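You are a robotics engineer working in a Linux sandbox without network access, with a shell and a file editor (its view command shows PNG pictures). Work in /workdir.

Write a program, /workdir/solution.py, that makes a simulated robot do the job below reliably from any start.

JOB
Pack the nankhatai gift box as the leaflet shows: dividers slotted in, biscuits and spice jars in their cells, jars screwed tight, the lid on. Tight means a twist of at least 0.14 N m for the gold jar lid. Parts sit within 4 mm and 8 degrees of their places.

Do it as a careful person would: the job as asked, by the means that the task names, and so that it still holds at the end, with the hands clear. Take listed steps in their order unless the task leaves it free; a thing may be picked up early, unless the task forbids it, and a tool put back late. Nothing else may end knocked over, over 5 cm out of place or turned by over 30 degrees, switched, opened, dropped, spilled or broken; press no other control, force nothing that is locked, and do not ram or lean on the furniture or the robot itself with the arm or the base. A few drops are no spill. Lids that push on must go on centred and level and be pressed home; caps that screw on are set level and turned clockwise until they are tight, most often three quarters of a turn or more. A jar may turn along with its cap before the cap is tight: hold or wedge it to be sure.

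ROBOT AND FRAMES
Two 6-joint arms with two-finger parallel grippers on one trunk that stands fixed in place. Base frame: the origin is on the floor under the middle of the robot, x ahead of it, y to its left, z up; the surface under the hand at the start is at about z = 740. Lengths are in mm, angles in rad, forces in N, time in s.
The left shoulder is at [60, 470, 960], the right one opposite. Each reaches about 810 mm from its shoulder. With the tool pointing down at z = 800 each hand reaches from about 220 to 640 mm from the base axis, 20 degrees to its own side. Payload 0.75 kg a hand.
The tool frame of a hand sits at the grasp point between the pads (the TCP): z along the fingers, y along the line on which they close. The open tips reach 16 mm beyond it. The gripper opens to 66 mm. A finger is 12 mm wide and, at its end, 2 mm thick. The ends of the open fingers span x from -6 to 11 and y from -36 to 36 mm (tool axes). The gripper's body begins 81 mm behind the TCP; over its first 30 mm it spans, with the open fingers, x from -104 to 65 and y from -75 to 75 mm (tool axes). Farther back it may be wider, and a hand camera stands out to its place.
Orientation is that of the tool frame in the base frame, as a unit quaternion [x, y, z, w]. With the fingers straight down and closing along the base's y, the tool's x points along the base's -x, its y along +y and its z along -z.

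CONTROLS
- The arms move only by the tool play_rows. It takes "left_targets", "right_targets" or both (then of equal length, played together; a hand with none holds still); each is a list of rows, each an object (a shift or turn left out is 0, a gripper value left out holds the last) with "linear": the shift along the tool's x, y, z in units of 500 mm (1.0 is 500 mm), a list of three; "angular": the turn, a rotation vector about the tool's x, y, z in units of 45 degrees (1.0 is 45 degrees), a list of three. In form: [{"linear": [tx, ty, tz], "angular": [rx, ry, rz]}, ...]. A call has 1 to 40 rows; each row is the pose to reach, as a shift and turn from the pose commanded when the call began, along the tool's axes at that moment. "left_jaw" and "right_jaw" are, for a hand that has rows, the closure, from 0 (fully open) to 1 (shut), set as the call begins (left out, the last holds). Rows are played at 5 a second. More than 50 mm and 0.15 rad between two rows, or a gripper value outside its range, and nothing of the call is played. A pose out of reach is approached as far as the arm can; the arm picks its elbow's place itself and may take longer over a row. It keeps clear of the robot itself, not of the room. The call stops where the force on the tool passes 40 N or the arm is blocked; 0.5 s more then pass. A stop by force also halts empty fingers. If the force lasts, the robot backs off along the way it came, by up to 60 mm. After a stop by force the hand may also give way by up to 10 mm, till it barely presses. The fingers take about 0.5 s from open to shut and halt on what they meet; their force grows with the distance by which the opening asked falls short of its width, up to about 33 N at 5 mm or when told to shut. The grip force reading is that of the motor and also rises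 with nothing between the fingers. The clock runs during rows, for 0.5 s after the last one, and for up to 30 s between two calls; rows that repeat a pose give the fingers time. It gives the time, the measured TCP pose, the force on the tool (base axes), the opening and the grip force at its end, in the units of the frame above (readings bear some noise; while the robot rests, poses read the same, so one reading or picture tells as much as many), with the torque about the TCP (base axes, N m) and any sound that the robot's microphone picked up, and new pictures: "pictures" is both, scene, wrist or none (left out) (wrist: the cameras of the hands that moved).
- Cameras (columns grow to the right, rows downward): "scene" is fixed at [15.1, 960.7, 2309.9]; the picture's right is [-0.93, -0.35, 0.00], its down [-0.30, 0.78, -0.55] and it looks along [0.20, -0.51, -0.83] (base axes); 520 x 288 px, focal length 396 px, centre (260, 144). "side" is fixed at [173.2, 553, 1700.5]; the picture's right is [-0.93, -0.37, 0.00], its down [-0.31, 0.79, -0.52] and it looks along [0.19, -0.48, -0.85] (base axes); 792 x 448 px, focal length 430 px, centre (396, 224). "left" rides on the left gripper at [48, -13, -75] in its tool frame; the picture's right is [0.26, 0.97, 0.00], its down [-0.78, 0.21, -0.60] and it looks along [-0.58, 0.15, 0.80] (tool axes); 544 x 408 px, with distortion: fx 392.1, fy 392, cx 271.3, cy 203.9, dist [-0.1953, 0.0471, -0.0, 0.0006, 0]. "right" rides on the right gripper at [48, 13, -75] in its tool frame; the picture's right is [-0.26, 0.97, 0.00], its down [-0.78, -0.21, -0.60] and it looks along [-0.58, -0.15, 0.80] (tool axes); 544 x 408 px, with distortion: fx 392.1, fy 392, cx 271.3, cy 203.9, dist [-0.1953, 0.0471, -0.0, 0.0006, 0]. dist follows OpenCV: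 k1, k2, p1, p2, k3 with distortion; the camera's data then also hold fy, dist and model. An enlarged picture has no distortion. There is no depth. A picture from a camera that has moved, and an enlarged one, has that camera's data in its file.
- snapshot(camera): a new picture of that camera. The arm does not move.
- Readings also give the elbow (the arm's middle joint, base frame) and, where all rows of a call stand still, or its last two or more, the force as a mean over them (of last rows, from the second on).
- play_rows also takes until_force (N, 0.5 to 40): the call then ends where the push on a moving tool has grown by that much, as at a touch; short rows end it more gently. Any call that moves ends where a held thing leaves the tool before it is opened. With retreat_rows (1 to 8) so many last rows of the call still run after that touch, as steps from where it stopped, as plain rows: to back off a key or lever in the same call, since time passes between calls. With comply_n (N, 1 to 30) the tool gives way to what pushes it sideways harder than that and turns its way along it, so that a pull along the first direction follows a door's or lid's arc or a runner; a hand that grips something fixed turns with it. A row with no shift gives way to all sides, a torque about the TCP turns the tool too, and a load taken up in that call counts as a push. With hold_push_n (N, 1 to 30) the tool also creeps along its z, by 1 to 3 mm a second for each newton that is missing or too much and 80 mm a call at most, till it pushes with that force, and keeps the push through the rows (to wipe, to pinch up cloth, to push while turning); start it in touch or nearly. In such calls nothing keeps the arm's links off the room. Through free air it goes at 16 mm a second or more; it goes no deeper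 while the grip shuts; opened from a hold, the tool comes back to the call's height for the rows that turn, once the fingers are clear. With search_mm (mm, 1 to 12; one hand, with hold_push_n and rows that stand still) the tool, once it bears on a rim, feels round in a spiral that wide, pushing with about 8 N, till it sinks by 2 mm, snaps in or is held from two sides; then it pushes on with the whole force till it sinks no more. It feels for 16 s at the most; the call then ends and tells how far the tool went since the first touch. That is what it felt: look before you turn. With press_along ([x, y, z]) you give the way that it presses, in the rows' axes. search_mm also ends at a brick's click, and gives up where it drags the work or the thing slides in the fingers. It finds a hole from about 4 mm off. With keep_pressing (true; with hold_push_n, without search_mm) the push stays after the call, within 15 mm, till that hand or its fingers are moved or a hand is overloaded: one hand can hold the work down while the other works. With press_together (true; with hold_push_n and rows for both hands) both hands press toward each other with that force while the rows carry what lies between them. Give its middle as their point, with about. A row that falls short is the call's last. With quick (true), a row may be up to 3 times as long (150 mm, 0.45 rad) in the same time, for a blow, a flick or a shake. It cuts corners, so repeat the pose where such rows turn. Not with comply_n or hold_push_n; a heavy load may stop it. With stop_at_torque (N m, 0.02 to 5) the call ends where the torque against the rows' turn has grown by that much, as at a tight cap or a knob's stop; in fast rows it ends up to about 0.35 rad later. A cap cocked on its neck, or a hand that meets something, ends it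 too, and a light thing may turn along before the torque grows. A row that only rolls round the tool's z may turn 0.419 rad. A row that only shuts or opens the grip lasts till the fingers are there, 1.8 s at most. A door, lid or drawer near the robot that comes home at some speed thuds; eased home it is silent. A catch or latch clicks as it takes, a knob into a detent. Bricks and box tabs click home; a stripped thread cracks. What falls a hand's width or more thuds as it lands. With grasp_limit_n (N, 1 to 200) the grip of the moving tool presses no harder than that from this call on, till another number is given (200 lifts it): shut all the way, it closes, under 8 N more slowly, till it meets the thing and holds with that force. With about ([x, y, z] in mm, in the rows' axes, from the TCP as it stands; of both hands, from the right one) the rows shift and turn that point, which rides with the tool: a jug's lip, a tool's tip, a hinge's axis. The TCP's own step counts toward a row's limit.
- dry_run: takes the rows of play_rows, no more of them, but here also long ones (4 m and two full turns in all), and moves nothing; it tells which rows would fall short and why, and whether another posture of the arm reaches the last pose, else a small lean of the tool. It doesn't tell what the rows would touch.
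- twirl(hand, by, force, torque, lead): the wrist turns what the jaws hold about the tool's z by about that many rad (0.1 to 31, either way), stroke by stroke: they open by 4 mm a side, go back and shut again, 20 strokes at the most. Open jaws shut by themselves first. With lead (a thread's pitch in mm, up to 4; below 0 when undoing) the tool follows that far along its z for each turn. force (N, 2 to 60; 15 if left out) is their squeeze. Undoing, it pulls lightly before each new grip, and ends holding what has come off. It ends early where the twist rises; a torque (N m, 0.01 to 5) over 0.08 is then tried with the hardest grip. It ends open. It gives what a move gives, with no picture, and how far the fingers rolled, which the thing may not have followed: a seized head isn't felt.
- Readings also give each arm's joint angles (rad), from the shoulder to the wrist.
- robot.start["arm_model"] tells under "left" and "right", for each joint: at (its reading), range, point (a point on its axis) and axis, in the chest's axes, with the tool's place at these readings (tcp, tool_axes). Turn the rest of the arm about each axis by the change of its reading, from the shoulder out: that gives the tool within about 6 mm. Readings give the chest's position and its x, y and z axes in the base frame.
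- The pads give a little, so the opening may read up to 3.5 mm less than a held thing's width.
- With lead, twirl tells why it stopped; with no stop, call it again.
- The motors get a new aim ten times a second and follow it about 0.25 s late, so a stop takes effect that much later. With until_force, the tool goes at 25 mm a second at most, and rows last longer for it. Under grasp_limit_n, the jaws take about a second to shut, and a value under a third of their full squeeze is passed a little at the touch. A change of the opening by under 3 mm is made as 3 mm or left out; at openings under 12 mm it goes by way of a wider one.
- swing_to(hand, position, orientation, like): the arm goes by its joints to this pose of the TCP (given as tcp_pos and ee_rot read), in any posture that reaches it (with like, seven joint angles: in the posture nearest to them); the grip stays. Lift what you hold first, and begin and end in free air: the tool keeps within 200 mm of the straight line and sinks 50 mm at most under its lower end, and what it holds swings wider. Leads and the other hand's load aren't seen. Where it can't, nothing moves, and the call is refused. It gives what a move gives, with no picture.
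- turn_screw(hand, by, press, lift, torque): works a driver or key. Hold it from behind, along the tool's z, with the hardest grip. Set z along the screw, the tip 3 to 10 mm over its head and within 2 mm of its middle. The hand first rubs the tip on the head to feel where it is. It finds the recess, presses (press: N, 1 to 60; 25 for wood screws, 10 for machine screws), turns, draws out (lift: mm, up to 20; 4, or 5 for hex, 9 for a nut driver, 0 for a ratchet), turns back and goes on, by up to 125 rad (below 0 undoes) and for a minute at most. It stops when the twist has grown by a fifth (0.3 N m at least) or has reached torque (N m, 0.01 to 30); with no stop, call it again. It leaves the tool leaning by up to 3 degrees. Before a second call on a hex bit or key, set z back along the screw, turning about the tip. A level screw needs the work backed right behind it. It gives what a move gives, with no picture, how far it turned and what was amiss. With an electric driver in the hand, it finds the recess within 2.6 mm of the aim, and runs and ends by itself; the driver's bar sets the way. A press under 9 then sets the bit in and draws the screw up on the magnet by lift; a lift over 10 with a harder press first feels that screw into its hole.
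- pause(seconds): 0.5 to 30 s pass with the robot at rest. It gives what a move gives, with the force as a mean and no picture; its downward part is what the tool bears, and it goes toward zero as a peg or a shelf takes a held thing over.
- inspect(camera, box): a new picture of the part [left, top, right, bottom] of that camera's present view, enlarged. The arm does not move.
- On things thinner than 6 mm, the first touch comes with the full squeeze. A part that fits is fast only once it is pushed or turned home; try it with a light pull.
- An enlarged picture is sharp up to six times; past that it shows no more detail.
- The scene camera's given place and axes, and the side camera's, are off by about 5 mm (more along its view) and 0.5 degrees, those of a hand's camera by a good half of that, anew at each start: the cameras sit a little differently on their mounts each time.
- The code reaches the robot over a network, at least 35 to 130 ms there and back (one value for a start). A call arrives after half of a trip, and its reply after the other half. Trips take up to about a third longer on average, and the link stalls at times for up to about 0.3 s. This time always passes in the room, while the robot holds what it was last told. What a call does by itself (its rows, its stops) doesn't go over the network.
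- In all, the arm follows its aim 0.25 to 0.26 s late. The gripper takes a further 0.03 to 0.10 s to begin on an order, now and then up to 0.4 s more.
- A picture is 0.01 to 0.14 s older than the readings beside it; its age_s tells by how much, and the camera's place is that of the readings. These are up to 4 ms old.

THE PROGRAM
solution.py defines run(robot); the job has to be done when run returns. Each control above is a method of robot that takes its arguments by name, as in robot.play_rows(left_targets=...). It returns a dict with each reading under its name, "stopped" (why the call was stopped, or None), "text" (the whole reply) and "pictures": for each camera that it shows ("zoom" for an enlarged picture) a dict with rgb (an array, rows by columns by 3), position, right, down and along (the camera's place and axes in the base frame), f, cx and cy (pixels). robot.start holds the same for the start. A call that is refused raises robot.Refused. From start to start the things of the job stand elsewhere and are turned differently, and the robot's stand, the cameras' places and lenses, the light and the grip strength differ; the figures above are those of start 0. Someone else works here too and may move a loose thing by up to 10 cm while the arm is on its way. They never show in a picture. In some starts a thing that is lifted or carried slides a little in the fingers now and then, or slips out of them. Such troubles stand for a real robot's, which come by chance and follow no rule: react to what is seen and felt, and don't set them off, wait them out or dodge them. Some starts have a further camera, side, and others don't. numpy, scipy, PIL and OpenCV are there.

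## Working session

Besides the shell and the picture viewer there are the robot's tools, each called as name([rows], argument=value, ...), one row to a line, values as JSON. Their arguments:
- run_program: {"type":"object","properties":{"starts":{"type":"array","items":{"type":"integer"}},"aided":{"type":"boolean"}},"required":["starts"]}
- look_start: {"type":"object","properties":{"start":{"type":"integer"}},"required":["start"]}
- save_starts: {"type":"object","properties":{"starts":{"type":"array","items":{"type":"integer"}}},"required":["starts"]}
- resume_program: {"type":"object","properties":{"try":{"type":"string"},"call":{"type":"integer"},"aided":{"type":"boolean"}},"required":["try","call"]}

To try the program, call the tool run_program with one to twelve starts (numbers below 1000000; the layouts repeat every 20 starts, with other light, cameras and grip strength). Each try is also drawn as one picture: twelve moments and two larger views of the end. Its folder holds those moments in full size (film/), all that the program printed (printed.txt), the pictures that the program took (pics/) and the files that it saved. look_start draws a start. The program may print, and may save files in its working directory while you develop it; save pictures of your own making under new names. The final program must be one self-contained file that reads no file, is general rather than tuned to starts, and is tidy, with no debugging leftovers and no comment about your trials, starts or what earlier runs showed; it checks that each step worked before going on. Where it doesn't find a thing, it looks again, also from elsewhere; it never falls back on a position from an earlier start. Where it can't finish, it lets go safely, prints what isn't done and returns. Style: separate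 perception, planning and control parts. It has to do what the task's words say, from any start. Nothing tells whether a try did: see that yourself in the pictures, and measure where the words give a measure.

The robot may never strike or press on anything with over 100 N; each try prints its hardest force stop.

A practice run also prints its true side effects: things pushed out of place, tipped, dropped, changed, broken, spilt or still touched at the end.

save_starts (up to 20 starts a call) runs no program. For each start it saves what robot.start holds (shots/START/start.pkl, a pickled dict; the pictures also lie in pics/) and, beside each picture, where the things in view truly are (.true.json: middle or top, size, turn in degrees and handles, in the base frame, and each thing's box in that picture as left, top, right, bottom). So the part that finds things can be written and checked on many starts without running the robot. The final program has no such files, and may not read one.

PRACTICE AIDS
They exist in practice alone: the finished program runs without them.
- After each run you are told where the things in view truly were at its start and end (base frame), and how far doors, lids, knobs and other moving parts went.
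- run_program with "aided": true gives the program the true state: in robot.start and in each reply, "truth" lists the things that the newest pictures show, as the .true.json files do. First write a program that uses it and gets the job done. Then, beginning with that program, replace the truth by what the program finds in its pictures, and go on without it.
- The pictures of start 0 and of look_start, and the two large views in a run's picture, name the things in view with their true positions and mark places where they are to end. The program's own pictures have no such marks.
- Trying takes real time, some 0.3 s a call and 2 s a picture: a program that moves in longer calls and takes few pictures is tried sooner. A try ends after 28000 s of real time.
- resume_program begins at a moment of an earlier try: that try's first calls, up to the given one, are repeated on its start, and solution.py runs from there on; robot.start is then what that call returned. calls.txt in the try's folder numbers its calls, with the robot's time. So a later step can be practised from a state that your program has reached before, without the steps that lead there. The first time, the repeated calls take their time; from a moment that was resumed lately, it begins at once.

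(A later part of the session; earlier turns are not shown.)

```bash
cd /workdir; cat src/h_arm.py src/dev.py xa.py
```

```text
# =============================================================================
# Control: one arm
# =============================================================================

class Trouble(Exception):
    """Something is not as it should be, so the step has to be begun anew."""


class Blocked(Trouble):
    """The force on a hand has passed its limit."""


@dataclass
class Load:
    thing: Thing
    grip: Grip
    hold: np.ndarray    # the tool's pose on the thing
    origin: np.ndarray  # where the thing was taken from


class Arm:
    """Moves one hand to true poses, making up for the sag and the friction of its joints."""
    OPEN = 66.0
    STICKINESS = 0.8
    STIFFNESS = np.array([180, 180, 180, 20, 20, 7])
    REVERSAL = np.array([0.7, 0.7, 1.5, 2, 2, 2]) / 1000
    ROLL = np.eye(6)[5]

    def __init__(self, robot, side):
        self.robot, self.side, self.other = robot, side, None
        self.kinematics = Kinematics(robot.start, side)
        self.load = None
        self.read(robot.start)
        self.model = HandModel(self.kinematics, self.reading, robot.start["pictures"][side])
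        self.rest = pose((300, 450 * np.sign(self.kinematics.shoulder[1]), 1000), TOOL_DOWN)
        self.cast = np.zeros(3, np.float32)
        self.drag = np.zeros(6)
        self.command = self.joints + self.lag(self.joints, self.drag)

    def read(self, reply):
        self.reading = pose(reply[self.side + "_tcp_pos"],
                            Rotation.from_quat(reply[self.side + "_ee_rot"]).as_matrix())
        self.joints = self.kinematics.inverse(self.reading)
        self.gap = reply[self.side + "_finger_gap"]
        self.torque = np.array(reply[self.side + "_torque"])
        if self.load:
            self.load.thing.pose = self.tool @ inverse(self.load.hold)

    def call(self, targets, opening=None, **options):
        options[self.side + "_targets"] = [{"linear": (step[:3, 3] / 500).tolist(),
                                            "angular": (rotvec(step) / (np.pi / 4)).tolist()} for step in targets]
        if opening is not None:
            options[self.side + "_jaw"] = float(np.clip(1 - opening / self.OPEN, 0, 1))
        try:
            reply = self.robot.play_rows(**options)
        except self.robot.Refused as refusal:
            raise Trouble(f"the {self.side} arm refused to move: {refusal}") from refusal
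        self.read(reply)
        self.other.read(reply)
        if reply["stopped"]:
            self.command = self.joints.copy()
            raise (Blocked if "force" in reply["stopped"] else Trouble)(reply["stopped"])

    @property
    def tool(self):
        return self.model.tool(self.joints)

    def lag(self, q, drag):
        """Command less reading for each joint; drag is +1 or -1 by the way that it last moved."""
        upper, fore = np.sin(q[1] + self.kinematics.crank), np.sin(q[1] + q[2])
        hand = 0.2 * (fore * np.cos(q[4]) + np.cos(q[1] + q[2]) * np.sin(q[4]) * np.cos(q[3]))
        sag = np.array([0, -14 * upper - 12 * fore - 29 * hand, -7 * fore + 4 * hand, 0, -13 * hand, 0])
        friction = np.array([2.2, 8 + 9 * abs(upper) + 5 * hand, 5.4, 2.8, 3.2, 2.2])
        return (sag + drag * friction * self.STICKINESS) / 1000

    def play(self, commands, opening=None, hold=1):
        """Sends joint commands as rows."""
        rows = [self.command]
        for command in commands:
            rows += sweep(self.kinematics, rows[-1], command, 46.0, 0.14)
        rows = np.array(rows[1:] + rows[-1:] * hold)
        for part in np.array_split(rows, np.ceil(len(rows) / 40)):
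            self.call(inverse(self.kinematics.forward(self.command)) @ self.kinematics.forward(part), opening)
            self.command = part[-1]

    def follow(self, path, touch=False, **options):
        """Plays a path of joint angles. With touch, a lag at its end counts as contact, not as drift."""
        before, commands = self.joints, []
        for previous, q in zip([self.joints] + path, path):
            self.drag = np.clip(self.drag + (q - previous) / self.REVERSAL, -1, 1)
            commands.append(q + self.lag(q, self.drag))
        self.play(commands, **options)
        if not touch:
            self.settle(before)

    def settle(self, before):
        """Takes the arm's place in free air as the new base of the friction model."""
        sag = self.lag(self.joints, 0)
        held = np.clip((self.command - self.joints - sag) / (self.lag(self.joints, 1) - sag), -1, 1)
        self.drag = np.where(abs(self.joints - before) > 0.003, self.drag, held)
        self.command = self.joints + self.lag(self.joints, self.drag)

    def move(self, target, step=8.0, **options):
        self.follow(line(self.model, self.tool, target, step), **options)

    def reach(self, target):
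        """Moves to the target, and once more if the hand has come to rest beside it, unless something bears it."""
        for _ in range(3):
            before = self.joints
            self.move(target, step=5, touch=True)
            miss = (self.tool - target)[:3, 3]
            if miss[2] > 7:
                break
            self.settle(before)
            if norm(miss * [1, 1, 0.4]) < 1.1:
                break

    def wiggle(self, target):
        """Circles round the target, so that an edge that has caught can find its way."""
        ways = np.vstack([1.2 * RADIAL[::6], 2.2 * RADIAL[::6], [0 * EX]])
        self.follow(list(self.model.joints(shifted(target, ways))), touch=True)

    def rise(self, height):
        self.move(shifted(self.tool, height * EZ), step=6.0)

    def press(self, target, force, roll=0.0):
        """Bears down on what the hand touches, straight over the target, and rolls the wrist on by this much."""
        over = shifted(target, (self.tool - target)[2, 3] * EZ)
        q, lower = self.model.joints(shifted(over, np.outer([0, -3], EZ)))
        self.drag = np.clip(self.drag + (lower - q) / self.REVERSAL, -1, 1)
        heights = self.kinematics.forward(q + 1e-3 * np.eye(7, 6))[:, 2, 3]
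        command = q + self.lag(q, self.drag) - force * (heights[:6] - heights[6]) / self.STIFFNESS
        self.play([np.r_[command[:5], self.command[5] + roll]], hold=2)

    def relax(self):
        """Stops pushing, so that the hand won't spring away when it lets go."""
        self.drag = np.zeros(6)
        self.play([self.joints + self.lag(self.joints, 0)])

    def shut(self, grip):
        self.call([np.eye(4)], 0, grasp_limit_n=grip.force)
        if not self.holds(grip):
            raise Trouble(f"the {self.side} hand has shut to {self.gap} mm instead of {grip.width} mm")

    def holds(self, grip):
        return max(grip.width - 4.5, 0.3 * grip.width) < self.gap < grip.width + 2

    def open(self, opening):
        self.load = None
        self.call([np.eye(4)], opening)

    def picture(self):
        shot = self.robot.snapshot(camera=self.side)["pictures"][self.side]
        picture = Picture(shot, self.tool @ self.model.mount, self.cast)
        for sign in (-1, 1):
            picture.hide(apply(self.tool, finger_points(self.gap, sign)))
        return picture

    def twist(self):
        """The clockwise torque that the wrist puts on what it holds, beyond its own friction."""
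        return (self.STIFFNESS[5] * (self.command[5] - self.joints[5] - 0.008) + self.torque[2] - 0.03) / 2


# ---- development aids
import pickle, time, os, sys, builtins, functools
np.set_printoptions(precision=1,suppress=True,linewidth=200)
def fmt(d): return '['+' '.join('%.1f'%v for v in np.r_[d[:3],d[3:]/DEG])+']'
class D: steps=0; dz=np.zeros(3); truth=None; n=0; f=None; last=None; tag=[]; fits=[]; npic=0; t=0
_print=print
def log(*a): D.log.write(' '.join(str(x) for x in a)+'\n'); D.log.flush()
def print(*a): _print(*a); log('***',*a)
class Log:
    def __init__(s,robot): s._r=robot; s.start=robot.start; s.Refused=robot.Refused
    def __getattr__(s,n):
        def f(**kw):
            r=getattr(s._r,n)(**kw); D.n+=1; D.t=r.get('t',D.t)
            if 't' in r: D.last=r
            if 'truth' in r: D.truth=r['truth']
            extra=[l for l in r['text'].split('\n') if not l.startswith(('left_','right_','t:','chest','pictures','truth','taken','left joints','right joints'))]
            extra=[l for l in extra if not l.startswith('stops so far')]
            if r['stopped'] or extra: log('   !!',D.n,r['stopped'],extra)
            return r
        return f
def _named():
    g={k:v for k,v in globals().items() if isinstance(v,(Kind,Shape,Grip,type)) and getattr(v,'__module__',None)==Kind.__module__}
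    g.update({'STEP%d'%i:s for i,s in enumerate(STEPS)}); g.update({'FALLEN%d'%i:s for i,s in enumerate(sum(FALLEN.values(),[]))}); g.update({'FGRIP%d'%i:GRIPS[s] for i,s in enumerate(sum(FALLEN.values(),[]))}); return g
def dumps(o):
    import io; names={id(v):k for k,v in _named().items()}; f=io.BytesIO()
    p=type('P',(pickle.Pickler,),{'persistent_id':lambda s,o:'robot' if isinstance(o,Log) else names.get(id(o))})(f); p.dump(o); return f.getvalue()
def loads(b,robot=None):
    import io; g=_named(); g['robot']=robot
    return type('U',(pickle.Unpickler,),{'persistent_load':lambda s,p:g[p]})(io.BytesIO(b)).load()
def wrap(owner,name,after=None,before=None):
    raw=owner[name] if isinstance(owner,dict) else owner.__dict__[name]; static=isinstance(raw,staticmethod); fn=raw.__func__ if static else raw
    def w(*a,**k):
        D.tag.append(name)
        try:
            b=before(*a,**k) if before else None
            r=fn(*a,**k)
        finally: D.tag.pop()
        if after: after(r,b,*a,**k)
        return r
    if isinstance(owner,dict): owner[name]=w
    else: setattr(owner,name,staticmethod(w) if static else w)
G=globals()
def _pic(p,_,arm):
    D.npic+=1; q=dict(rgb=cv2.imencode('.jpg',p.rgb.astype(np.uint8),[1,97,cv2.IMWRITE_JPEG_SAMPLING_FACTOR,cv2.IMWRITE_JPEG_SAMPLING_FACTOR_444])[1].tobytes(),f=p.focal[0],fy=p.focal[1],cx=p.centre[0]+.5,cy=p.centre[1]+.5,dist=p.dist)
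    pickle.dump((D.npic,'/'.join(D.tag),arm.side,q,p.camera,arm.cast.copy(),arm.tool,arm.gap,dumps((D.packer.scene,arm.load))),D.f); D.f.flush()
    if D.truth: pickle.dump((D.npic,D.truth),D.tf); D.tf.flush()
D.all=[]
def _fit(r,*a,**k): D.all.append(r); D.fit=r
def fs(): return '%d/%d'%(D.fit.matched,D.fit.seen)
def install():
    Packer.PATIENCE=10
    work=Packer.work
    def _work(s):
        try: work(s)
        except Exception:
            import traceback; D.steps>LIMIT or print(traceback.format_exc()); raise
    Packer.work=_work
    wrap(Arm,'picture',_pic); wrap(G,'fit_outline',_fit)
    for n in ('look_closely','find_box','measure','check_box','grasp','lift','nudge','put','line_up','survey','follow_traces','recover','tighten','hand_over','approach'): wrap(Scout if n in Scout.__dict__ else Packer,n)
    wrap(G,'fit_box',lambda r,*a: setattr(D,'fit',r or D.fit))
    wrap(Scout,'sight_box',lambda r,_,s,arm,c,v: log('  p%d sight'%D.npic,arm.side,fs(),r is not None,'cost %.0f'%c.cost))
    wrap(G,'search_box',lambda r,*a: log('  p%d search_box'%D.npic,r and ('%d/%d'%(r.matched,r.seen),r.pose[:3,3],round(yaw_of(r.pose)/DEG))))
    wrap(G,'fit_resting',lambda r,_,ps,shape,spot,*a: 'take_stock' in D.tag or log('  p%d resting%s %d/%d'%(D.npic,'*'*shape.is_fallen,r.matched,r.seen),fmt(difference(r.pose@pose(shape.middle*EZ),spot)),'z %.1f'%r.pose[2,3]))
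    wrap(Scene,'take_stock',lambda r,b,s,*p: log('  p%d stock'%D.npic,[(t.kind.name[:6]+'*'*t.shape.is_fallen,*t.pose[:3,3].round().astype(int).tolist(),round(tilt_of(t.pose)/DEG)) for t in s.things if t not in b],'missing',[k.name for k in KINDS if s.missing(k)]),lambda s,*p:list(s.things))
    wrap(Scene,'refit_box',lambda r,b,s,*a,**k: log('  p%d box'%D.npic,fs(),'w%.2f'%D.fit.weakest,fmt(difference(D.fit.pose,b)),'' if r else 'BAD'),lambda s,*a,**k:s.box)
    def _refit(r,b,s,t,*a):
        f='%d/%d'%(r.matched,r.seen); bad='' if t.shape.is_clear(r) else 'BAD'
        if t.packed:
            at=inverse(s.box)@(r.pose if bad else t.pose); d=min((difference(at,p) for p in s.place_for(t.packed)@t.shape.alike),key=lambda d:norm(d[3:]))
            log('    p%d in box'%D.npic,t.kind.name,f,fmt(d),'moved',(r.pose-b)[:2,3],bad,'' if s.is_in_place(t) else 'OFF')
        else: log('  p%d refit'%D.npic,t.kind.name,f,fmt(difference(r.pose if bad else t.pose,b)),bad)
    wrap(Scene,'refit',_refit,lambda s,t,*a:t.pose)
    wrap(G,'refit_hold',lambda r,_,p,tool,shape,hold: log('  p%d held'%D.npic,*['%d/%d'%(f.matched,f.seen) for f in D.all],fmt(difference(inverse(r),inverse(hold))),'BAD' if r is hold else ''),lambda *a: D.all.clear())
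    wrap(Arm,'move',lambda r,_,arm,T,*a,**k: set(D.tag)&{'lower','grasp','lift','nudge','tighten','slide_box','hand_over'} and log('     move c%d'%D.n,fmt(difference(arm.tool,T)),'e%.2f'%arm.joints[2],'tilt %.0f'%(tilt_of(T)/DEG),'gap',arm.gap))
    def _press(r,b,arm,T,f,roll=0):
        if roll: D.dz=(arm.tool-T)[:3,3]; D.gap=arm.gap
        else: log('     press',f,fmt(difference(arm.tool,T)),D.last[arm.side+'_ft_force'])
    wrap(Arm,'press',_press)
    def _follow(r,b,arm,path,touch=False,**k): D.ff.append((arm.side,'/'.join(D.tag),touch,arm.load and arm.load.thing.kind.name,b,np.array(path[-3:]),D.cmd,D.drag,arm.joints.copy()))
    def _play(r,b,arm,*a,**k): D.cmd,D.drag=arm.command.copy(),arm.drag.copy()
    D.ff=[]; wrap(Arm,'play',_play); wrap(Arm,'follow',_follow,lambda arm,*a,**k:(arm.joints.copy(),arm.command.copy(),arm.drag.copy()))
    wrap(Arm,'wiggle',lambda r,b,arm,T: log('     wiggle',fmt(difference(arm.tool,T))))
    wrap(Arm,'shut',lambda r,b,arm,g: log('     shut c%d'%D.n,arm.gap,fmt(difference(arm.tool,b))),lambda arm,g:arm.tool)
    wrap(Arm,'twist',lambda r,_,arm: D.fits.append('%.0f'%(r*100)))
    def _stroke(r,b,s,arm,axis): log('     stroke',r,D.dz,'q%.2f'%arm.joints[5],'gap',arm.gap,':',' '.join(D.fits)); D.fits.clear()
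    wrap(Packer,'stroke',_stroke)
    wrap(Packer,'lower',lambda r,_,arm,place: log('  lower %.1f'%r,fmt(difference(arm.tool@inverse(arm.load.hold),place))))
    wrap(Packer,'slide_box',None,lambda s,arm,sl: log('SLIDE',arm.side,sl.path[0][:2,3],round(yaw_of(sl.path[0])/DEG),'->',sl.path[-1][:2,3],round(yaw_of(sl.path[-1])/DEG),len(sl.path)))
    def _do(s,step):
        D.steps=getattr(D,'steps',0)+1
        if D.steps>LIMIT: raise RuntimeError('limit')
        pickle.dump((D.n,D.npic,dumps(s)),D.ck); D.ck.flush(); log('STEP',STEPS.index(step),step.name,'call',D.n,'t %.0f'%D.t,'real %.0f'%(time.time()-D.t0))
    wrap(Packer,'do',None,_do)
    wrap(Scout,'locate',None,lambda s,arm,t: log('  locate',arm.side,t.kind.name,t.pose[:3,3]))
    wrap(G,'best_fit',lambda r,_,ps,o,g,*a: 'approach' in D.tag and log('  p%d offered %d/%d'%(D.npic,r.matched,r.seen),fmt(difference(r.pose,g[0]))))
    wrap(G,'plan_handover',lambda r,_,g,t,sc,l: log('  HANDOVER',r and (r[0][:3,3],'z',(r[0][:3,2]*100).round(),'q',g.joints(r[0]),'taker',t.joints(r[0]@inverse(l.hold)@l.thing.shape.standing@r[1]))))
    def _init(r,_,s,robot):
        D.packer=s
        if RESUME:
            f=open('/workdir/runs/%s/ck.pkl'%RESUME[0],'rb')
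            while D.n!=RESUME[1]: D.n,D.npic,b=pickle.load(f)
            s.__dict__.update(loads(b,robot).__dict__); s.scene.__dict__.setdefault('upset',set()); s.scene.__dict__.setdefault('hand',[]); s.explore=lambda:None; del s.__dict__['explore']; Scout.explore=lambda s:None
    wrap(Scout,'__init__',_init)
LIMIT=999
RESUME=None
_run=run
def run(robot):
    D.f=open('pics.pkl','wb'); D.ck=open('ck.pkl','wb'); D.tf=open('truth.pkl','wb'); D.log=open('dev.txt','w'); D.t0=time.time(); install()
    if RESUME:
        st=pickle.load(open('/workdir/shots/0/start.pkl','rb')); robot.start.setdefault('arm_model',st['arm_model']); robot.start['pictures']=st['pictures']
    try: _run(Log(robot))
    finally: pickle.dump(D.ff,open('ff.pkl','wb'))
    log('END calls',D.n,'pics',D.npic,'t %.0f'%D.t,'real %.0f'%(time.time()-D.t0))
SEED,PICK=1,'SJBB'
def _exp(s):
    sc=s.scene; rng=np.random.default_rng(SEED); Scene.allows=lambda *a:True
    for i,c in enumerate(PICK):
        shape={'S':SHORT,'L':LONG,'J':JAR,'B':BISCUIT,'b':BISCUIT,'U':BISCUIT}[c]
        cands=[t for t in sc.things if t.shape is shape and (bool(t.packed) != (shape is BISCUIT))]
        thing=cands[rng.integers(len(cands))]
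        step=thing.packed or [x for x in sc.to_do() if x.kind is thing.kind][0]; thing.packed=None
        try:
            arm=min(s.arms,key=lambda a:plan_grasp(a.model,sc,thing,step)[0])
            s.grasp(arm,thing,step); s.lift(arm); arm.rise(20); sgn=np.sign(arm.rest[1,3])
            for _ in range(3000):
                p=np.r_[rng.uniform(300,560),sgn*rng.uniform(-60,400),TABLE+20]
                if c=='b': p=apply(sc.box@[x for x in sc.to_do() if x.stage==6][rng.integers(2)].place,[0,0,34])
                elif beyond_table(sc.edges,p)>-70 or min(b.aside(p) for b in sc.obstacles(thing)[1:] if b.half[2]>4.5 or b.half[0]==106)<(60 if thing.shape in DIVIDERS else 40): continue
                t=0.25 if thing.shape in DIVIDERS else rng.uniform(*((110,125) if c=='U' else (65,85)))*DEG
                yaw=rng.uniform(-np.pi,np.pi)
                T=pose(p+(75+20*(c=='b')+40*(c=='U'))*EZ,rot_z(yaw)@(rot_x(t) if thing.shape in DIVIDERS else rot_y(-t))@TOOL_DOWN)
                if np.isfinite(strain(arm.model,T)) and arm.model.joints(T)[2]>.8 and arm.model.joints(T)[4]>.35 and clearances(T[None],hand_points(66),sc.obstacles(thing)).min()>8: break
            s.go(arm,T); arm.open(66); arm.rise(50)
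            thing.pose=flat_pose(*p[:2],TABLE,yaw_of(thing.pose)); sc.upset.add(thing.kind); sc.lose(thing); sc.misses.pop(); s.recover()
            ts=[x for x in D.truth if thing.kind.name in x['name']]; tr=min(ts,key=lambda x:norm((np.array(x['centre'])-p)[:2]))
            print('DROP',thing.kind.name,p,tr['centre'],tr['yaw'],tr['tilt'],'p%d'%D.npic)
        except Trouble as e:
            print('FAIL',thing.kind.name,e); s.free_hands(); continue
        for k in range(4):
            if sc.is_done(step): break
            try: s.do(step)
            except Trouble as e: print('Trouble',e); s.recover()
        print('RESULT',c,sc.is_done(step),k)
Packer.work=_exp
```

```bash
cd /workdir; sed -n 1,290p src/i_job.py
```

```text
# =============================================================================
# Control: looking about
# =============================================================================

class Scout:
    """Moves the hands, one at a time, and keeps the scene up to date with their cameras."""
    ROUGHLY = [20, 20, 15, 0.1, 0.1, 0.1]
    CALIBRATION_VIEWS = [(420, 10, 0, 0), (320, 10, 0, 0), (230, 25, 0, 0), (400, 40, 0, 0), (250, 15, 25, 40),
                         (250, 20, 0, 90), (250, 15, -25, -40), (250, 20, 0, -90), (350, 30, -20, -30),
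                         (350, 30, 20, 30)]
    SURVEY_AIMS = [(330, 60), (470, 60), (610, 60), (610, 270), (470, 270), (330, 270),
                   (330, 480), (470, 480), (610, 480)]

    def __init__(self, robot):
        self.scene = Scene()
        self.arms = left, right = Arm(robot, "left"), Arm(robot, "right")
        left.other, right.other = right, left
        self.models = [arm.model for arm in self.arms]

    def travel(self, arm, target, opening=None):
        points, thing = hand_points(opening or arm.gap), arm.load and arm.load.thing
        if thing:
            points = np.vstack([points] + [block.faces(10) for block in thing.shape.blocks(inverse(arm.load.hold))])
        arm.follow(route(arm.model, arm.tool, target, points, self.scene.obstacles(thing)), opening=opening)

    def park(self, arm):
        if norm(difference(arm.tool, arm.rest)[:3]) > 80:
            self.travel(arm, arm.rest)

    def go(self, arm, target, opening=None):
        if not self.scene.hand:
            self.park(arm.other)
        self.travel(arm, target, opening)

    def look(self, arm, target, *wishes, **more):
        tool = viewpoint(arm.model, self.scene.obstacles(), np.array(target, float), *wishes, **more)
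        if tool is None:
            raise Trouble(f"the {arm.side} hand has no place to look from")
        self.go(arm, tool, None if arm.load else Arm.OPEN)
        return arm.picture()

    def look_over(self, arm, middle, aside=0):
        """A picture of the whole box or lid."""
        return self.look(arm, middle - 45 * rot_z(heading(arm.model, middle))[:, 0], 320, -12, aside)

    def nearest_arm(self, point):
        return min(self.arms, key=lambda arm: norm(point - arm.kinematics.shoulder) + 1000 * bool(arm.load))

    def calibrate(self):
        """Each hand looks at the box from many sides; all begins anew if the box moves meanwhile."""
        for attempt, aim in enumerate(((500, 0), (420, 120), (420, -80), (500, 0), (350, 0)), 1):
            rough = search_box(self.look(self.arms[0], aim + (TABLE,), 450, 10), self.ROUGHLY, UPRIGHT_READING)
            if rough and self.calibrate_on(Calibration(self.models, rough.pose, 70 * attempt)):
                return
        raise Trouble("the box is not to be found")

    def calibrate_on(self, calibration):
        for arm in self.arms:
            floors, misses = [], 0
            for view in self.CALIBRATION_VIEWS:
                floor = self.sight_box(arm, calibration, view)
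                floors += [] if floor is None else [floor]
                misses += floor is None
                if misses == 3:
                    return False
            arm.cast = cast_of(np.vstack(floors)).astype(np.float32)
        self.scene.box = calibration.box
        return any(self.sight_box(self.arms[0], calibration, view) is not None for view in self.CALIBRATION_VIEWS[1:3])

    def sight_box(self, arm, calibration, view):
        """Adds a view to the calibration and gives the colours of the box's floor in it; None if it is of no use."""
        picture = self.look(arm, calibration.box[:3, 3], *view)
        fit = fit_box(picture, self.ROUGHLY, calibration.box)
        if fit and calibration.add(arm.model, arm.joints, picture, fit):
            return floor_colours(picture, fit.pose)
        return None

    def survey(self, out=-10):
        """Pictures of the whole table."""
        return [self.look(arm, (x, y * np.sign(arm.rest[1, 3]), TABLE + 10), 390, out, facing=0)
                for arm in self.arms for x, y in self.SURVEY_AIMS]

    def explore(self):
        self.calibrate()
        pictures = self.survey()
        self.find_box(self.arms[1])
        self.scene.edges, self.scene.fixtures = find_surroundings(pictures, self.scene.box)
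        self.scene.take_stock(pictures)
        if not self.knows_all():
            self.scene.take_stock(self.survey(out=12))

    def knows_all(self):
        return not any(self.scene.missing(kind) for kind in KINDS)

    def follow_traces(self):
        """Looks for what has gone missing around the places where it last was."""
        while self.scene.traces:
            trace = self.scene.traces.pop()
            if not self.knows_all():
                pictures = [self.look(self.nearest_arm(trace), trace, 340, out, aside)
                            for out, aside in ((-10, 0), (10, 20), (10, -20))]
                self.scene.take_stock(pictures, area_around(trace, 170))

    def find_box(self, arm):
        """A picture of the box, which is searched for if it isn't where it was."""
        for aside in (0, 20, -20):
            picture = self.look_over(arm, self.scene.box[:3, 3] + BOX_RIM * EZ, aside)
            if self.scene.refit_box(picture, leeway=40):
                return picture
            wide = self.look(arm, self.scene.box[:3, 3], 450, 0, aside)
            fit = search_box(wide, [20, 20, 2, 0.01, 0.01, 0.1], self.scene.box)
            if fit:
                self.scene.move_box(fit.pose)
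        raise Trouble("the box is not to be found")

    def look_closely(self, arm, thing, aside=0):
        if thing.shape.is_strip:
            facing = heading(arm.model, thing.middle)
            facing += wrapped(yaw_of(thing.pose) + np.pi / 2 - facing, np.pi)
            return self.look(arm, thing.middle, 260, 8, aside, facing=facing)
        if thing.shape is LID:
            return self.look_over(arm, thing.middle, aside)
        return self.look(arm, thing.middle, 190, 8 if thing.shape is CAP else -12, aside)

    def locate(self, arm, thing):
        """Finds a loose thing again from close by, and gives the picture that shows it."""
        for aside in (0, 22):
            picture = self.look_closely(arm, thing, aside)
            if self.scene.refind(thing, [picture]):
                return picture
        self.scene.lose(thing)
        raise Trouble(f"the {thing.kind.name} is no longer where it was")

    def measure(self, arm, thing, aside=0):
        """A close picture of a packed thing, by which it and the box are brought up to date."""
        picture = self.look_closely(arm, thing, aside)
        self.scene.refit_box(picture)
        return picture, self.scene.refit(thing, picture, thing.play)

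    def check_box(self, arm, new=None, closely=False):
        """Looks into the box. What isn't in its place on a closer look counts as loose again."""
        scene, overview = self.scene, self.find_box(arm)
        for thing in scene.packed():
            if thing.shape in DIVIDERS and thing is not new or scene.is_covered(thing):
                continue
            for aside in (0, 18) if closely or thing is new and thing.shape is BISCUIT else (None, 0, 18):
                if aside is None:
                    picture, fit = overview, scene.refit(thing, overview, thing.play)
                else:
                    picture, fit = self.measure(arm, thing, aside)
                if thing.shape in DIVIDERS:
                    is_there = thing.shape.is_clear(fit)
                else:
                    is_there = fit.good(0.35, 15) and (thing is not new or scene.shows(picture, thing))
                if is_there and scene.is_in_place(thing):
                    break
            else:
                print(f"The {thing.kind.name} isn't in its place.")
                thing.packed = None


# =============================================================================
# Control: the job
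# =============================================================================

class Packer(Scout):
    """Works through the leaflet's steps; after any trouble it looks again and takes up the work anew."""
    PATIENCE = 25
    TIGHT = 0.14        # N m
    FULL_THREAD = 5.5   # rad; a cap that feels tight sooner is tried once more

    def work(self):
        self.explore()
        setbacks = 0
        while self.scene.to_do() and setbacks < self.PATIENCE:
            count = len(self.scene.to_do())
            try:
                self.do(easiest_step(self.models, self.scene))
            except Trouble as trouble:
                print(f"Trouble: {trouble}.")
                self.recover()
            setbacks += len(self.scene.to_do()) >= count

    def do(self, step):
        scene = self.scene
        if step.kind is None:
            self.bring_box(step)
            return scene.allows(step) and self.tighten(step)
        for out in (-10, 12):
            if not scene.loose(step.kind):
                scene.take_stock(self.survey(out))
        thing = choose_thing(self.models, scene, step)
        if thing is None:
            raise Trouble(f"no {step.kind.name} is to be found")
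        if not thing.shape.is_fallen:
            self.bring_box(step, [take_option(model, scene, thing) for model in self.models])
        if thing.shape is LID and not scene.is_inside(thing):
            self.check_box(self.nearest_arm(scene.box[:3, 3]), closely=True)
        if not scene.allows(step):
            return None
        arm = min(self.arms, key=lambda arm: plan_grasp(arm.model, scene, thing, step)[0])
        if step.jar:
            self.measure(arm, scene.packed_for(step.jar))
        self.grasp(arm, thing, step)
        if scene.is_in_cell(thing, step):
            self.nudge(arm, step)
        else:
            self.lift(arm)
            if thing.shape.is_fallen:
                arm = self.hand_over(arm, step)
            self.put(arm, step)
        return self.check_lid(arm, thing) if thing.shape is LID else self.check_part(arm, thing, step)

    def bring_box(self, step, options=None):
        """Slides the box to where the step can be done well."""
        for _ in range(3):
            free = [arm.model for arm in self.arms if not arm.load]
            slide = plan_slide(self.models, free, self.scene, step, options)
            if slide is None:
                return
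            self.slide_box(self.arms[self.models.index(slide.model)], slide)

    def slide_box(self, arm, slide):
        scene = self.scene
        for _ in range(2):
            self.find_box(arm)
            if norm(difference(scene.box, slide.path[0])[:3]) > 6:
                return
            self.go(arm, shifted(scene.box @ slide.hold, 28 * EZ), WALL_GRIP.opening)
            if scene.refit_box(arm.picture(), weakest=-1):
                break
        arm.move(scene.box @ slide.hold)
        arm.shut(WALL_GRIP)
        hold = inverse(scene.box) @ arm.tool
        tools = [arm.tool] + list(slide.path[1:] @ hold)
        try:
            arm.follow([q for a, b in zip(tools, tools[1:]) for q in line(arm.model, a, b, 8)], touch=True)
        finally:
            scene.move_box(arm.tool @ inverse(hold))
        arm.relax()
        arm.open(WALL_GRIP.release)
        arm.rise(45)
        self.check_box(arm)

    def grasp(self, arm, thing, step):
        """Takes the thing after a look from right over it. At a mat's edge only two views tell whether it leans."""
        scene, pictures = self.scene, [self.locate(arm, thing)]
        for attempt in (1, 2, 3):
            grip, before = grip_for(scene, thing), thing.pose
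            cost, grasp = plan_grasp(arm.model, scene, thing, step)
            if not np.isfinite(cost):
                raise Trouble(f"the {thing.kind.name} is out of reach")
            self.go(arm, thing.pose @ shifted(grasp, (thing.shape.top - grip.tips + 14) * EZ), grip.opening)
            pictures.append(arm.picture())
            if scene.is_inside(thing):
                scene.refit_box(pictures[-1])
            may_lean = (len(scene.shapes_of(thing.kind)) > 1
                        or thing.shape.turns > 2 and len(scene.supports(thing.shape, thing.middle)) > 1)
            doubt = 0.15 if may_lean and scene.refind(thing, pictures) else 0.4
            lean = 0.015 + doubt * tilt_of(thing.pose)
            if not thing.shape.is_clear(scene.refit(thing, pictures[-1], [2.5, 2.5, 1.5, lean, lean, 0.04])):
                pictures = [self.locate(arm, thing)]
            elif is_slight(difference(thing.pose, before), 4, 5 * DEG * attempt):
                break
        else:
            raise Trouble(f"the {thing.kind.name} isn't seen clearly")
        arm.move(thing.pose @ shifted(grasp, (thing.shape.top - grip.tips + 3) * EZ))
        arm.move(thing.pose @ grasp, step=6)
        arm.shut(grip)
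        arm.load = Load(thing, grip, pinched(inverse(thing.pose) @ arm.tool, grasp), thing.pose)

    @staticmethod
    def lift(arm):
        load = arm.load
        for height in (24, 14, 14):
            arm.rise(height)
            if (load.thing.pose - load.origin)[2, 3] > 14:
                return
        raise Trouble(f"the {load.thing.kind.name} is stuck")

    def hand_over(self, giver, step):
        """The hand holds out a fallen part upright. The other one, which is given back, takes it from above."""
        scene, taker, load = self.scene, giver.other, giver.load
        thing, grip = load.thing, GRIPS[step.kind.shape]
        plan = plan_handover(giver.model, taker.model, scene, load)
        if plan is None:
            raise Trouble(f"the {thing.kind.name} can't be handed over")
        tool, grasp = plan
```

```bash
cd /workdir; sed -n 290,530p src/i_job.py
```

```text
        tool, grasp = plan
        self.go(giver, tool)
        offered = Thing(thing.kind, thing.pose @ thing.shape.standing)
        scene.hand = hand_blocks(giver.tool, giver.gap)
        try:
            self.approach(taker, offered, grasp)
            taker.shut(grip)
        except Trouble:
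            taker.open(grip.opening)
            taker.move(taker.tool @ pose(-90 * EZ))
            raise
        finally:
            scene.hand = []
        thing.shape = offered.shape
        taker.load = Load(thing, grip, pinched(inverse(offered.pose) @ taker.tool, grasp), scene.box @ step.place)
        giver.open(load.grip.release)
        giver.move(giver.tool @ pose(-60 * EZ))
        self.bring_box(step, [held_option(taker.model, taker.load.hold)])
        taker.load.origin = scene.box @ step.place
        return taker

    def approach(self, arm, offered, grasp):
        """Brings the fingers round a part that the other hand holds out, by what the camera shows of it."""
        def see(pictures, spread, reaches):
            guesses = [shifted(offered.pose, spread[0] * way) for way in np.vstack([0 * EX, np.eye(3), -np.eye(3)])]
            fit = best_fit(pictures, offered.shape.outline, guesses, spread, reaches, self.scene.hand)
            if not offered.shape.is_clear(fit):
                raise Trouble(f"the {offered.kind.name} isn't seen in the other hand")
            offered.pose = fit.pose

        grip = GRIPS[offered.shape]
        views = [self.look_closely(arm, offered, aside) for aside in (-15, 15)]
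        see(views, [6, 6, 6, 0.15, 0.15, 0.15], (16, 10, 6, 3, 2))
        self.go(arm, offered.pose @ shifted(grasp, (offered.shape.top - grip.tips + 20) * EZ), grip.opening)
        see(views + [arm.picture()], [2, 2, 2, 0.04, 0.04, 0.04], (8, 4, 2))
        arm.reach(offered.pose @ grasp)

    def nudge(self, arm, step):
        """Slides the held thing to the middle of its cell."""
        thing = arm.load.thing
        place = min(self.scene.box @ step.place @ thing.shape.alike, key=lambda at: norm(difference(at, thing.pose)))
        now = flat_pose(*thing.middle[:2], place[2, 3], yaw_of(thing.pose))
        arm.reach(shifted(place, EZ) @ inverse(now) @ arm.tool)
        self.let_go(arm)
        thing.pose, thing.packed = place, step

    def put(self, arm, step):
        thing, grip = arm.load.thing, arm.load.grip
        for attempt in range(6):
            place = self.line_up(arm, step)
            if self.lower(arm, place) < grip.slack + grip.doubt + 0.3 * attempt:
                break
            print(f"The {thing.kind.name} has caught on something.")
            arm.relax()
            arm.rise(24)
            if step.jar:
                self.measure(arm.other, self.scene.packed_for(step.jar))
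        else:
            raise Trouble(f"the {thing.kind.name} won't go in")
        self.let_go(arm)
        thing.pose, thing.packed = flat_pose(*thing.pose[:2, 3], place[2, 3], yaw_of(thing.pose)), step

    def line_up(self, arm, step):
        """Brings the held thing over its place, sees both in one picture and gives that place."""
        scene, load = self.scene, arm.load
        grip, trust = load.grip, {}
        for _ in range(6):
            cost, place = plan_place(arm.model, scene, load.thing, step, load.hold)
            if not np.isfinite(cost):
                raise Trouble(f"the place of the {load.thing.kind.name} is out of reach")
            target = shifted(scene.box @ place, grip.hover * EZ) @ load.hold
            self.go(arm, target)
            if not arm.holds(grip):
                raise Trouble(f"the {load.thing.kind.name} has slipped out")
            picture = arm.picture()
            load.hold = refit_hold(picture, arm.tool, load.thing.shape, load.hold)
            if not scene.refit_box(picture, **trust):
                self.find_box(arm.other)
                trust = {"leeway": 8, "weakest": -1}
                self.bring_box(step, [held_option(arm.model, load.hold)])
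            elif is_slight(difference(shifted(scene.box @ place, grip.hover * EZ) @ load.hold, target), 4, 3 * DEG):
                return scene.box @ place
        raise Trouble(f"the {load.thing.kind.name} can't be lined up")

    @staticmethod
    def lower(arm, place):
        """Lowers the held thing, seats it and gives the height over its place at which it has come to rest."""
        thing, grip, hold = arm.load.thing, arm.load.grip, arm.load.hold

        def height():
            return (thing.pose - place)[2, 3]

        def tool_at(level):
            return shifted(place, level * EZ) @ hold

        arm.reach(tool_at(grip.entry + 4))
        for level in sorted({max(grip.entry - 10, grip.drop), grip.drop}, reverse=True):
            arm.move(tool_at(level), step=4, touch=True)
            if height() > level + 6.5:
                arm.wiggle(tool_at(height() - 7))
                arm.move(tool_at(level), step=4, touch=True)
            if height() > level + 6.5:
                return np.inf
        if grip.press:
            with suppress(Blocked):
                arm.press(tool_at(0), grip.press)
                if height() > grip.slack:
                    arm.wiggle(tool_at(height() - 3))
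                arm.press(tool_at(0), grip.press)
        elif norm((thing.pose - place)[:2, 3]) > 1.2:
            arm.reach(tool_at(grip.drop))
        return height()

    @staticmethod
    def let_go(arm):
        shape, grip = arm.load.thing.shape, arm.load.grip
        arm.relax()
        arm.open(grip.release)
        arm.rise(shape.top - grip.tips + 12)

    def check_part(self, arm, thing, step):
        self.check_box(arm, thing)
        if step.jar and thing.packed:
            jar = self.scene.packed_for(step.jar)
            jar.shape, jar.pose = CLOSED_JAR, shifted(jar.pose, (thing.pose - jar.pose)[:3, 3] * [1, 1, 0])
            self.scene.things.remove(thing)

    def check_lid(self, arm, lid):
        """A lid whose foot is down at the box's floor is home, even if the press has pushed both aside a little."""
        scene = self.scene
        self.locate(arm, lid)
        if np.all(scene.misfit(lid, STEPS[-1]) < (25, 3, 15)) and tilt_of(lid.pose) < 1.5 * DEG:
            seen = lid.pose
            scene.move_box(facing_like(seen, scene.box))
            lid.pose, lid.packed = seen, STEPS[-1]
        else:
            print("The box lid isn't home.")
            lid.packed = None

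    def tighten(self, step):
        """Screws a cap down, stroke by stroke; the jar's corners wedge in its cell and hold it."""
        scene, grip = self.scene, TWIST_GRIP
        jar = scene.packed_for(step.jar)
        arm = min(self.arms, key=lambda arm: twist_costs(arm.model, scene.box, step))
        self.go(arm, upright(arm.model, apply(jar.pose, (grip.tips + 25) * EZ), -ROLL_LIMIT), grip.opening)
        picture = arm.picture()
        is_seen = scene.refit_box(picture)
        cap = Thing(JAR_CAP, jar.pose @ pose(CAP_SET_ON * EZ))
        if not (is_seen and CAP.is_clear(scene.refit(cap, picture, [2.5, 2.5, 1.5, 0.01, 0.01, 0.01], jar))):
            raise Trouble(f"the lid of the {jar.kind.name} isn't where it was")
        axis = apply(scene.box @ step.jar.place, grip.tips * EZ)
        middle, turned, was_stiff = cap.pose[:2, 3], 0.0, False
        for _ in range(5):
            arm.reach(upright(arm.model, np.r_[middle, axis[2]], -ROLL_LIMIT))
            arm.shut(grip)
            is_stiff = self.stroke(arm, axis)
            arm.relax()
            middle, turned = apply(arm.tool, PAD)[:2], turned + arm.joints[5] + ROLL_LIMIT
            if is_stiff and (was_stiff or turned > self.FULL_THREAD):
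                jar.shape = TIGHT_JAR
                square = upright(arm.model, apply(arm.tool, FINGER_END), arm.joints[5] - WEDGE_TURN)
                arm.move(square, touch=True)
                arm.reach(shifted(square, (axis - apply(square, FINGER_END)) * [1, 1, 0] + EZ))
                arm.relax()
                break
            was_stiff = is_stiff
            arm.open(grip.release)
            arm.rise(9)
            arm.follow([np.r_[arm.joints[:5], -ROLL_LIMIT]])
        jar.pose = flat_pose(*apply(arm.tool, PAD)[:2], jar.pose[2, 3], yaw_of(scene.box))
        arm.open(grip.release)
        arm.rise(25)
        self.check_box(arm)

    def stroke(self, arm, axis):
        """Rolls the wrist clockwise round the axis; True once the twist is over its mark beyond the readings' doubt.

        The hand presses harder while the twist lasts, so that the box doesn't turn. The stroke ends
        early where the fingers slip off the cap's middle or slide down it.
        """
        twists, gap = np.zeros(2), arm.gap
        while arm.joints[5] < ROLL_LIMIT - 0.2 and (twists > 0.1).sum() < 12:
            roll = 0.3 if twists[-1] < 0.05 and twists[-2] < 0.09 else 0.06
            arm.press(upright(arm.model, axis, arm.joints[5] + roll), TWIST_GRIP.press + 0.3 * (twists > 0.1).sum(), roll)
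            twists = np.r_[twists, arm.twist()]
            if (twists[-2:].min() > self.TIGHT + 0.06
                    or any(twists[-count:].mean() > self.TIGHT + 0.075 / count ** 0.5 for count in range(3, 9))):
                return True
            if apply(arm.tool, FINGER_END)[2] < axis[2] - 5 or arm.gap < gap - 1.3:
                break
        return False

    def free_hands(self):
        """Puts back what is held, lets go and rises."""
        for arm in self.arms:
            load = arm.load
            arm.relax()
            if load and arm.holds(load.grip):
                if norm((load.thing.pose - load.origin)[:2, 3]) > 10:
                    self.go(arm, shifted(load.origin, 30 * EZ) @ load.hold)
                    arm.reach(shifted(load.origin, 12 * EZ) @ load.hold)
                arm.move(load.origin @ load.hold, step=5, touch=True)
                if (load.thing.pose - load.origin)[2, 3] > 4:
                    arm.wiggle(load.origin @ load.hold)
                self.let_go(arm)
                continue
            if load:
                fallen = load.thing.pose
                load.thing.pose = flat_pose(*fallen[:2, 3], load.origin[2, 3], yaw_of(fallen))
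                self.scene.upset.add(load.thing.kind)
            arm.open(min(arm.gap + 10, Arm.OPEN))
            if arm.tool[2, 3] < TABLE + 110:
                arm.rise(50)

    def recover(self):
        try:
            self.free_hands()
            arm = self.nearest_arm(self.scene.box[:3, 3])
            lids = list(filter(self.scene.is_inside, self.scene.loose(BOX_LID)))
            self.check_lid(arm, *lids) if lids else self.check_box(arm)
            self.follow_traces()
        except Trouble as trouble:
            print(f"More trouble: {trouble}.")


def run(robot):
    packer = Packer(robot)
    try:
        packer.work()
    except Exception as trouble:
        print(f"Giving up: {trouble}.")
    try:
        if any(arm.load for arm in packer.arms):
            packer.free_hands()
        for arm in packer.arms:
            packer.park(arm)
    except Trouble as trouble:
        print(f"The hands aren't clear: {trouble}.")
    left = [step.name for step in packer.scene.to_do()]
    print("Not done: " + "; ".join(left) + "." if left else "The box is packed and closed.")
```

```bash
cd /workdir; cat t93.py lib4.py f2.py sub.py show.py lg.sh; cat t86.py t90.py
```

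```text
from t53 import *
exec(open('f2.py').read())
f=open('runs/046_start209/ck.pkl','rb'); n=0
while n!=246: n,_,b=pickle.load(f)
pk=loads(b)
for i,(n0,kind,c,tilt,far,near,sc) in enumerate(cases()[:13]):
    if i%2!=int(sys.argv[1]): continue
    sc.upset={kind}; sc.misses=[]; sc.fixtures=[b for b in sc.fixtures if b.half[2] in (4,150)]
    sc.things=[t for t in sc.things if not (t.kind is kind and not t.packed and norm((t.middle-c)[:2])<60)]
    sc.missing=lambda k:int(k is kind and not any(t not in before for t in sc.things)); before=list(sc.things); t0=time.time()
    sc.take_stock(far,area_around(c+[40,30,0],170)); t=[t for t in sc.things if t not in before][0]; sc.refind(t,near[:1])
    print(n0,kind.name,tilt,'%.0fs'%(time.time()-t0),t.shape.is_fallen,round(norm(t.middle-c)),flush=True)
    step=[s for s in STEPS if s.kind is kind][0]; t0=time.time()
    pl=[plan_grasp(m,sc,t,step) for m in pk.models]; k=int(np.argmin([p[0] for p in pl])); g,tk=pk.models[k],pk.models[1-k]; hold=pl[k][1]
    r=plan_handover(g,tk,sc,Load(t,GRIPS[t.shape],hold,t.pose))
    print('    cost %.1f %.1f'%(pl[0][0],pl[1][0]),'%.1fs'%(time.time()-t0),'pick tilt %.0f'%(tilt_of(t.pose@hold)/DEG),hold[:3,3])
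    if r:
        S=r[0]@inverse(hold)@t.shape.standing; h=inverse(t.shape.standing)@hold
        print('    giver',k,r[0][:3,3],'z',(r[0][:3,2]*100).round(),'x',(r[0][:3,0]*100).round(),'q',g.joints(r[0]),'part tilt %.0f'%(tilt_of(S)/DEG),'taker q',tk.joints(S@r[1]),'room %.0f'%clearances(r[1][None],hand_points(GRIPS[kind.shape].opening),hand_blocks(h,GRIPS[t.shape].width)).min())
import pickle,cv2,numpy as np,glob,time,io,sys
exec(''.join(open(f'/workdir/src/{n}.py').read() for n in ('a_geom','b_vision','c_parts','d_find','e_calib','f_scene','g_plan','h_arm','i_job')))
from mont import mont
np.set_printoptions(precision=1,suppress=True,linewidth=200)
_l=open('/workdir/lib2.py').read(); exec(_l[_l.index('def ray'):_l.index('def log(')])
def fmt(d): return '['+' '.join('%.1f'%v for v in np.r_[d[:3],d[3:]/DEG])+']'
def loads(b):
    g=dict(globals()); g.update({'STEP%d'%i:s for i,s in enumerate(STEPS)}); g['robot']=None; g.update({'FALLEN%d'%i:s for i,s in enumerate(sum(FALLEN.values(),[]))}); g.update({'FGRIP%d'%i:GRIPS.get(s) for i,s in enumerate(sum(FALLEN.values(),[]))})
    return type('U',(pickle.Unpickler,),{'persistent_load':lambda s,p:g[p]})(io.BytesIO(b)).load()
def rundir(r): return glob.glob('/workdir/runs/%03d_*'%r)[0] if isinstance(r,int) else '/workdir/runs/'+r
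def raw(r):
    f=open(rundir(r)+'/pics.pkl','rb'); out={}
    while 1:
        try: v=pickle.load(f); out[v[0]]=v
        except EOFError: return out
def getpic(v):
    n,tag,side,q,cam,cast,tool,gap,st=v; q=dict(q); q['rgb']=cv2.imdecode(np.frombuffer(q['rgb'],np.uint8),1)
    p=Picture(q,cam,cast); p.n=n; p.tag=tag; p.side=side; p.tool=tool; p.gap=gap; p.scene,p.load=loads(st); p.scene.__dict__.setdefault('upset',set()); p.scene.__dict__.setdefault('hand',[]); return fingers(p)
def overlay(p,k=1.5,things=True):
    sc=p.scene; im=draw(p,box_outline,sc.box if sc.box is not None else np.eye(4),k,col=(255,255,0))
    for t in sc.things if things else []:
        P=p.tool@inverse(p.load.hold) if p.load and p.load.thing is t else t.pose
        if (P[:3,3]-p.camera[:3,3])@p.camera[:3,2]>30: draw(p,t.shape.outline,P,k,im,(0,255,0))
    cv2.putText(im,str(p.n),(5,20),0,.7,(0,255,255),2); return im
def sheet(ims,cols,name='v/o.png'):
    h=max(i.shape[0] for i in ims); w=max(i.shape[1] for i in ims); rows=-(-len(ims)//cols); out=np.zeros((rows*h,cols*w,3),np.uint8)
    for i,m in enumerate(ims): out[i//cols*h:i//cols*h+m.shape[0],i%cols*w:i%cols*w+m.shape[1]]=m
    cv2.imwrite('/workdir/'+name,out)
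def cases():
    R=raw('048_start209'); out=[]
    for word,n0,tr,p in pickle.load(open('runs/048_start209/drops.pkl','rb')):
        kind=[k for k in KINDS if k.name==word][0]
        far=[getpic(R[n]) for n in range(n0,n0+3)]; near=[getpic(R[n]) for n in range(n0+3,n0+7)]
        out.append((n0,kind,np.array(tr['centre'],float),tr['tilt'],far,near,near[0].scene))
    R=raw('040_start163'); far=[getpic(R[n]) for n in (134,135)]; sc=far[0].scene
    out.append((134,ROSE,np.array([278,10,769.]),80,far,[getpic(R[n]) for n in (131,132,130)],sc))
    R=raw('040_start169'); far=[getpic(R[n]) for n in (66,67,68)]; sc=far[0].scene
    out.append((66,SHORT_DIVIDER,np.array([565,269,754.]),115,far,[getpic(R[n]) for n in (58,59,63)],sc))
    return out
def stand(shape,P): return P@shape.standing if shape.is_fallen else P
def desc(shape,f,c):
    P=stand(shape,f.pose); return '%d/%d=%.2f o%.0f t%.0f z%.0f'%(f.matched,f.seen,f.share,norm(apply(f.pose,shape.middle*EZ)-c),np.arccos(np.clip(P[2,2],-1,1))/DEG,f.pose[2,3])
import os; os.chdir('/workdir')
def sub(f,a,b,n=1):
    f='src/'+[x for x in os.listdir('src') if x.startswith(f) and x.endswith('.py')][0]
    s=open(f).read(); assert s.count(a)>=1,(f,a); assert n==0 or s.count(a)==1,('many',f,a); open(f,'w').write(s.replace(a,b))
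def between(f,a,b,new):
    f='src/'+[x for x in os.listdir('src') if x.startswith(f) and x.endswith('.py')][0]
    s=open(f).read(); i=s.index(a); j=s.index(b,i) if b else len(s); open(f,'w').write(s[:i]+new+s[j:])
from lib4 import *
r=sys.argv[1]; R=raw(int(r) if r.isdigit() else r); ns=[int(x) for x in sys.argv[2:]]
sheet([overlay(getpic(R[n]),1.5 if len(ns)<=4 else 1) for n in ns],2 if len(ns)<=4 else 3)
#!/bin/bash
# lg.sh run from to : compact log between two patterns
sed -n "/$2/,/$3/p" runs/$1/dev.txt | grep -v "in box.*moved \[ *-\?0\.[0-9]* *-\?0\.[0-9]* *\]  $" | grep -v " sight " | sed 's/^ *//; s/ gap [0-9.]*$//; s/the commanded pose.*//' | cut -c1-${4:-170}
from t53 import *
exec(open('f2.py').read())
for n0,kind,c,tilt,far,near,sc in cases():
    print(n0,kind.name,tilt); blocks=[b for t in sc.things if not t.covers(c,5) for b in t.shape.screens(t.pose)]+box_blocks(sc.box)[1:]
    shapes=[kind.shape]+FALLEN[kind.shape]
    cols=[kind.colour]+[PAPER]*(kind.shape is BISCUIT)
    sp=[s for col in cols for s in spots_of(shapes[1],col,far)]; s=min(sp,key=lambda s:norm(s[:3,3]-c)); print('   spot off',(s[:3,3]-c))
    fs=[fit_resting(far,sh,s,sc.supports(sh,c),blocks) for sh in shapes]; print('   far ',[desc(sh,f,c) for sh,f in zip(shapes,fs)])
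    k=int(np.argmax([f.merit for f in fs])); s=flat_pose(*apply(fs[k].pose,shapes[k].middle*EZ),yaw_of(fs[k].pose))
    P=[near[0]]+near[-2:]
    fs=[fit_resting(P,sh,s,sc.supports(sh,c),blocks) for sh in shapes]; print('   near',[desc(sh,f,c) for sh,f in zip(shapes,fs)],flush=True)
from t53 import *
exec(open('f2.py').read())
if sys.argv[1]=='f':
  for n0,kind,c,tilt,far,near,sc in cases():
    blocks=[b for t in sc.things if not t.covers(c,5) for b in t.shape.screens(t.pose)]+box_blocks(sc.box)[1:]
    shapes=[kind.shape]+FALLEN[kind.shape]; cols=[kind.colour]+[PAPER]*(kind.shape is BISCUIT)
    sp=[s for col in cols for s in spots_of(shapes[1],col,far)]; s=min(sp,key=lambda s:norm(s[:3,3]-c))
    fs=[fit_resting(far,sh,s,sc.supports(sh,c),blocks) for sh in shapes]
    k=int(np.argmax([f.share for f in fs])); c=apply(fs[k].pose,shapes[k].middle*EZ); s=flat_pose(*c,yaw_of(fs[k].pose))
    for P in ([near[0]],[near[2]]):
        fs=[fit_resting(P,sh,s,sc.supports(sh,c),blocks) for sh in shapes]; print(n0,kind.name[:8],[desc(sh,f,c) for sh,f in zip(shapes,fs)],flush=True)
else:
  for r in sys.argv[1:]:
    R=raw(r); print(r)
    for n,v in R.items():
        if not v[1].endswith('locate/look_closely') or n+1 not in R: continue
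        p=getpic(v); sc=getpic(R[n+1]).scene; aim=p.camera[:3,3]+p.camera[:3,:3]@SIGHT*200
        t=min(sc.loose(),key=lambda t:norm(np.cross(t.middle-p.camera[:3,3],p.camera[:3,:3]@SIGHT)),default=None)
        if t is None or t.shape not in FALLEN: continue
        s=flat_pose(*t.middle,yaw_of(t.pose)); b=sc.screens_near(t)
        fs=[fit_resting([p],sh,s,sc.supports(sh,t.middle),b) for sh in [t.shape]+FALLEN[t.shape]]
        print('  %-17s'%t.kind.name,['%.2f'%f.share for f in fs],'margin %.2f'%(max(f.share for f in fs[1:])-fs[0].share),flush=True)
```

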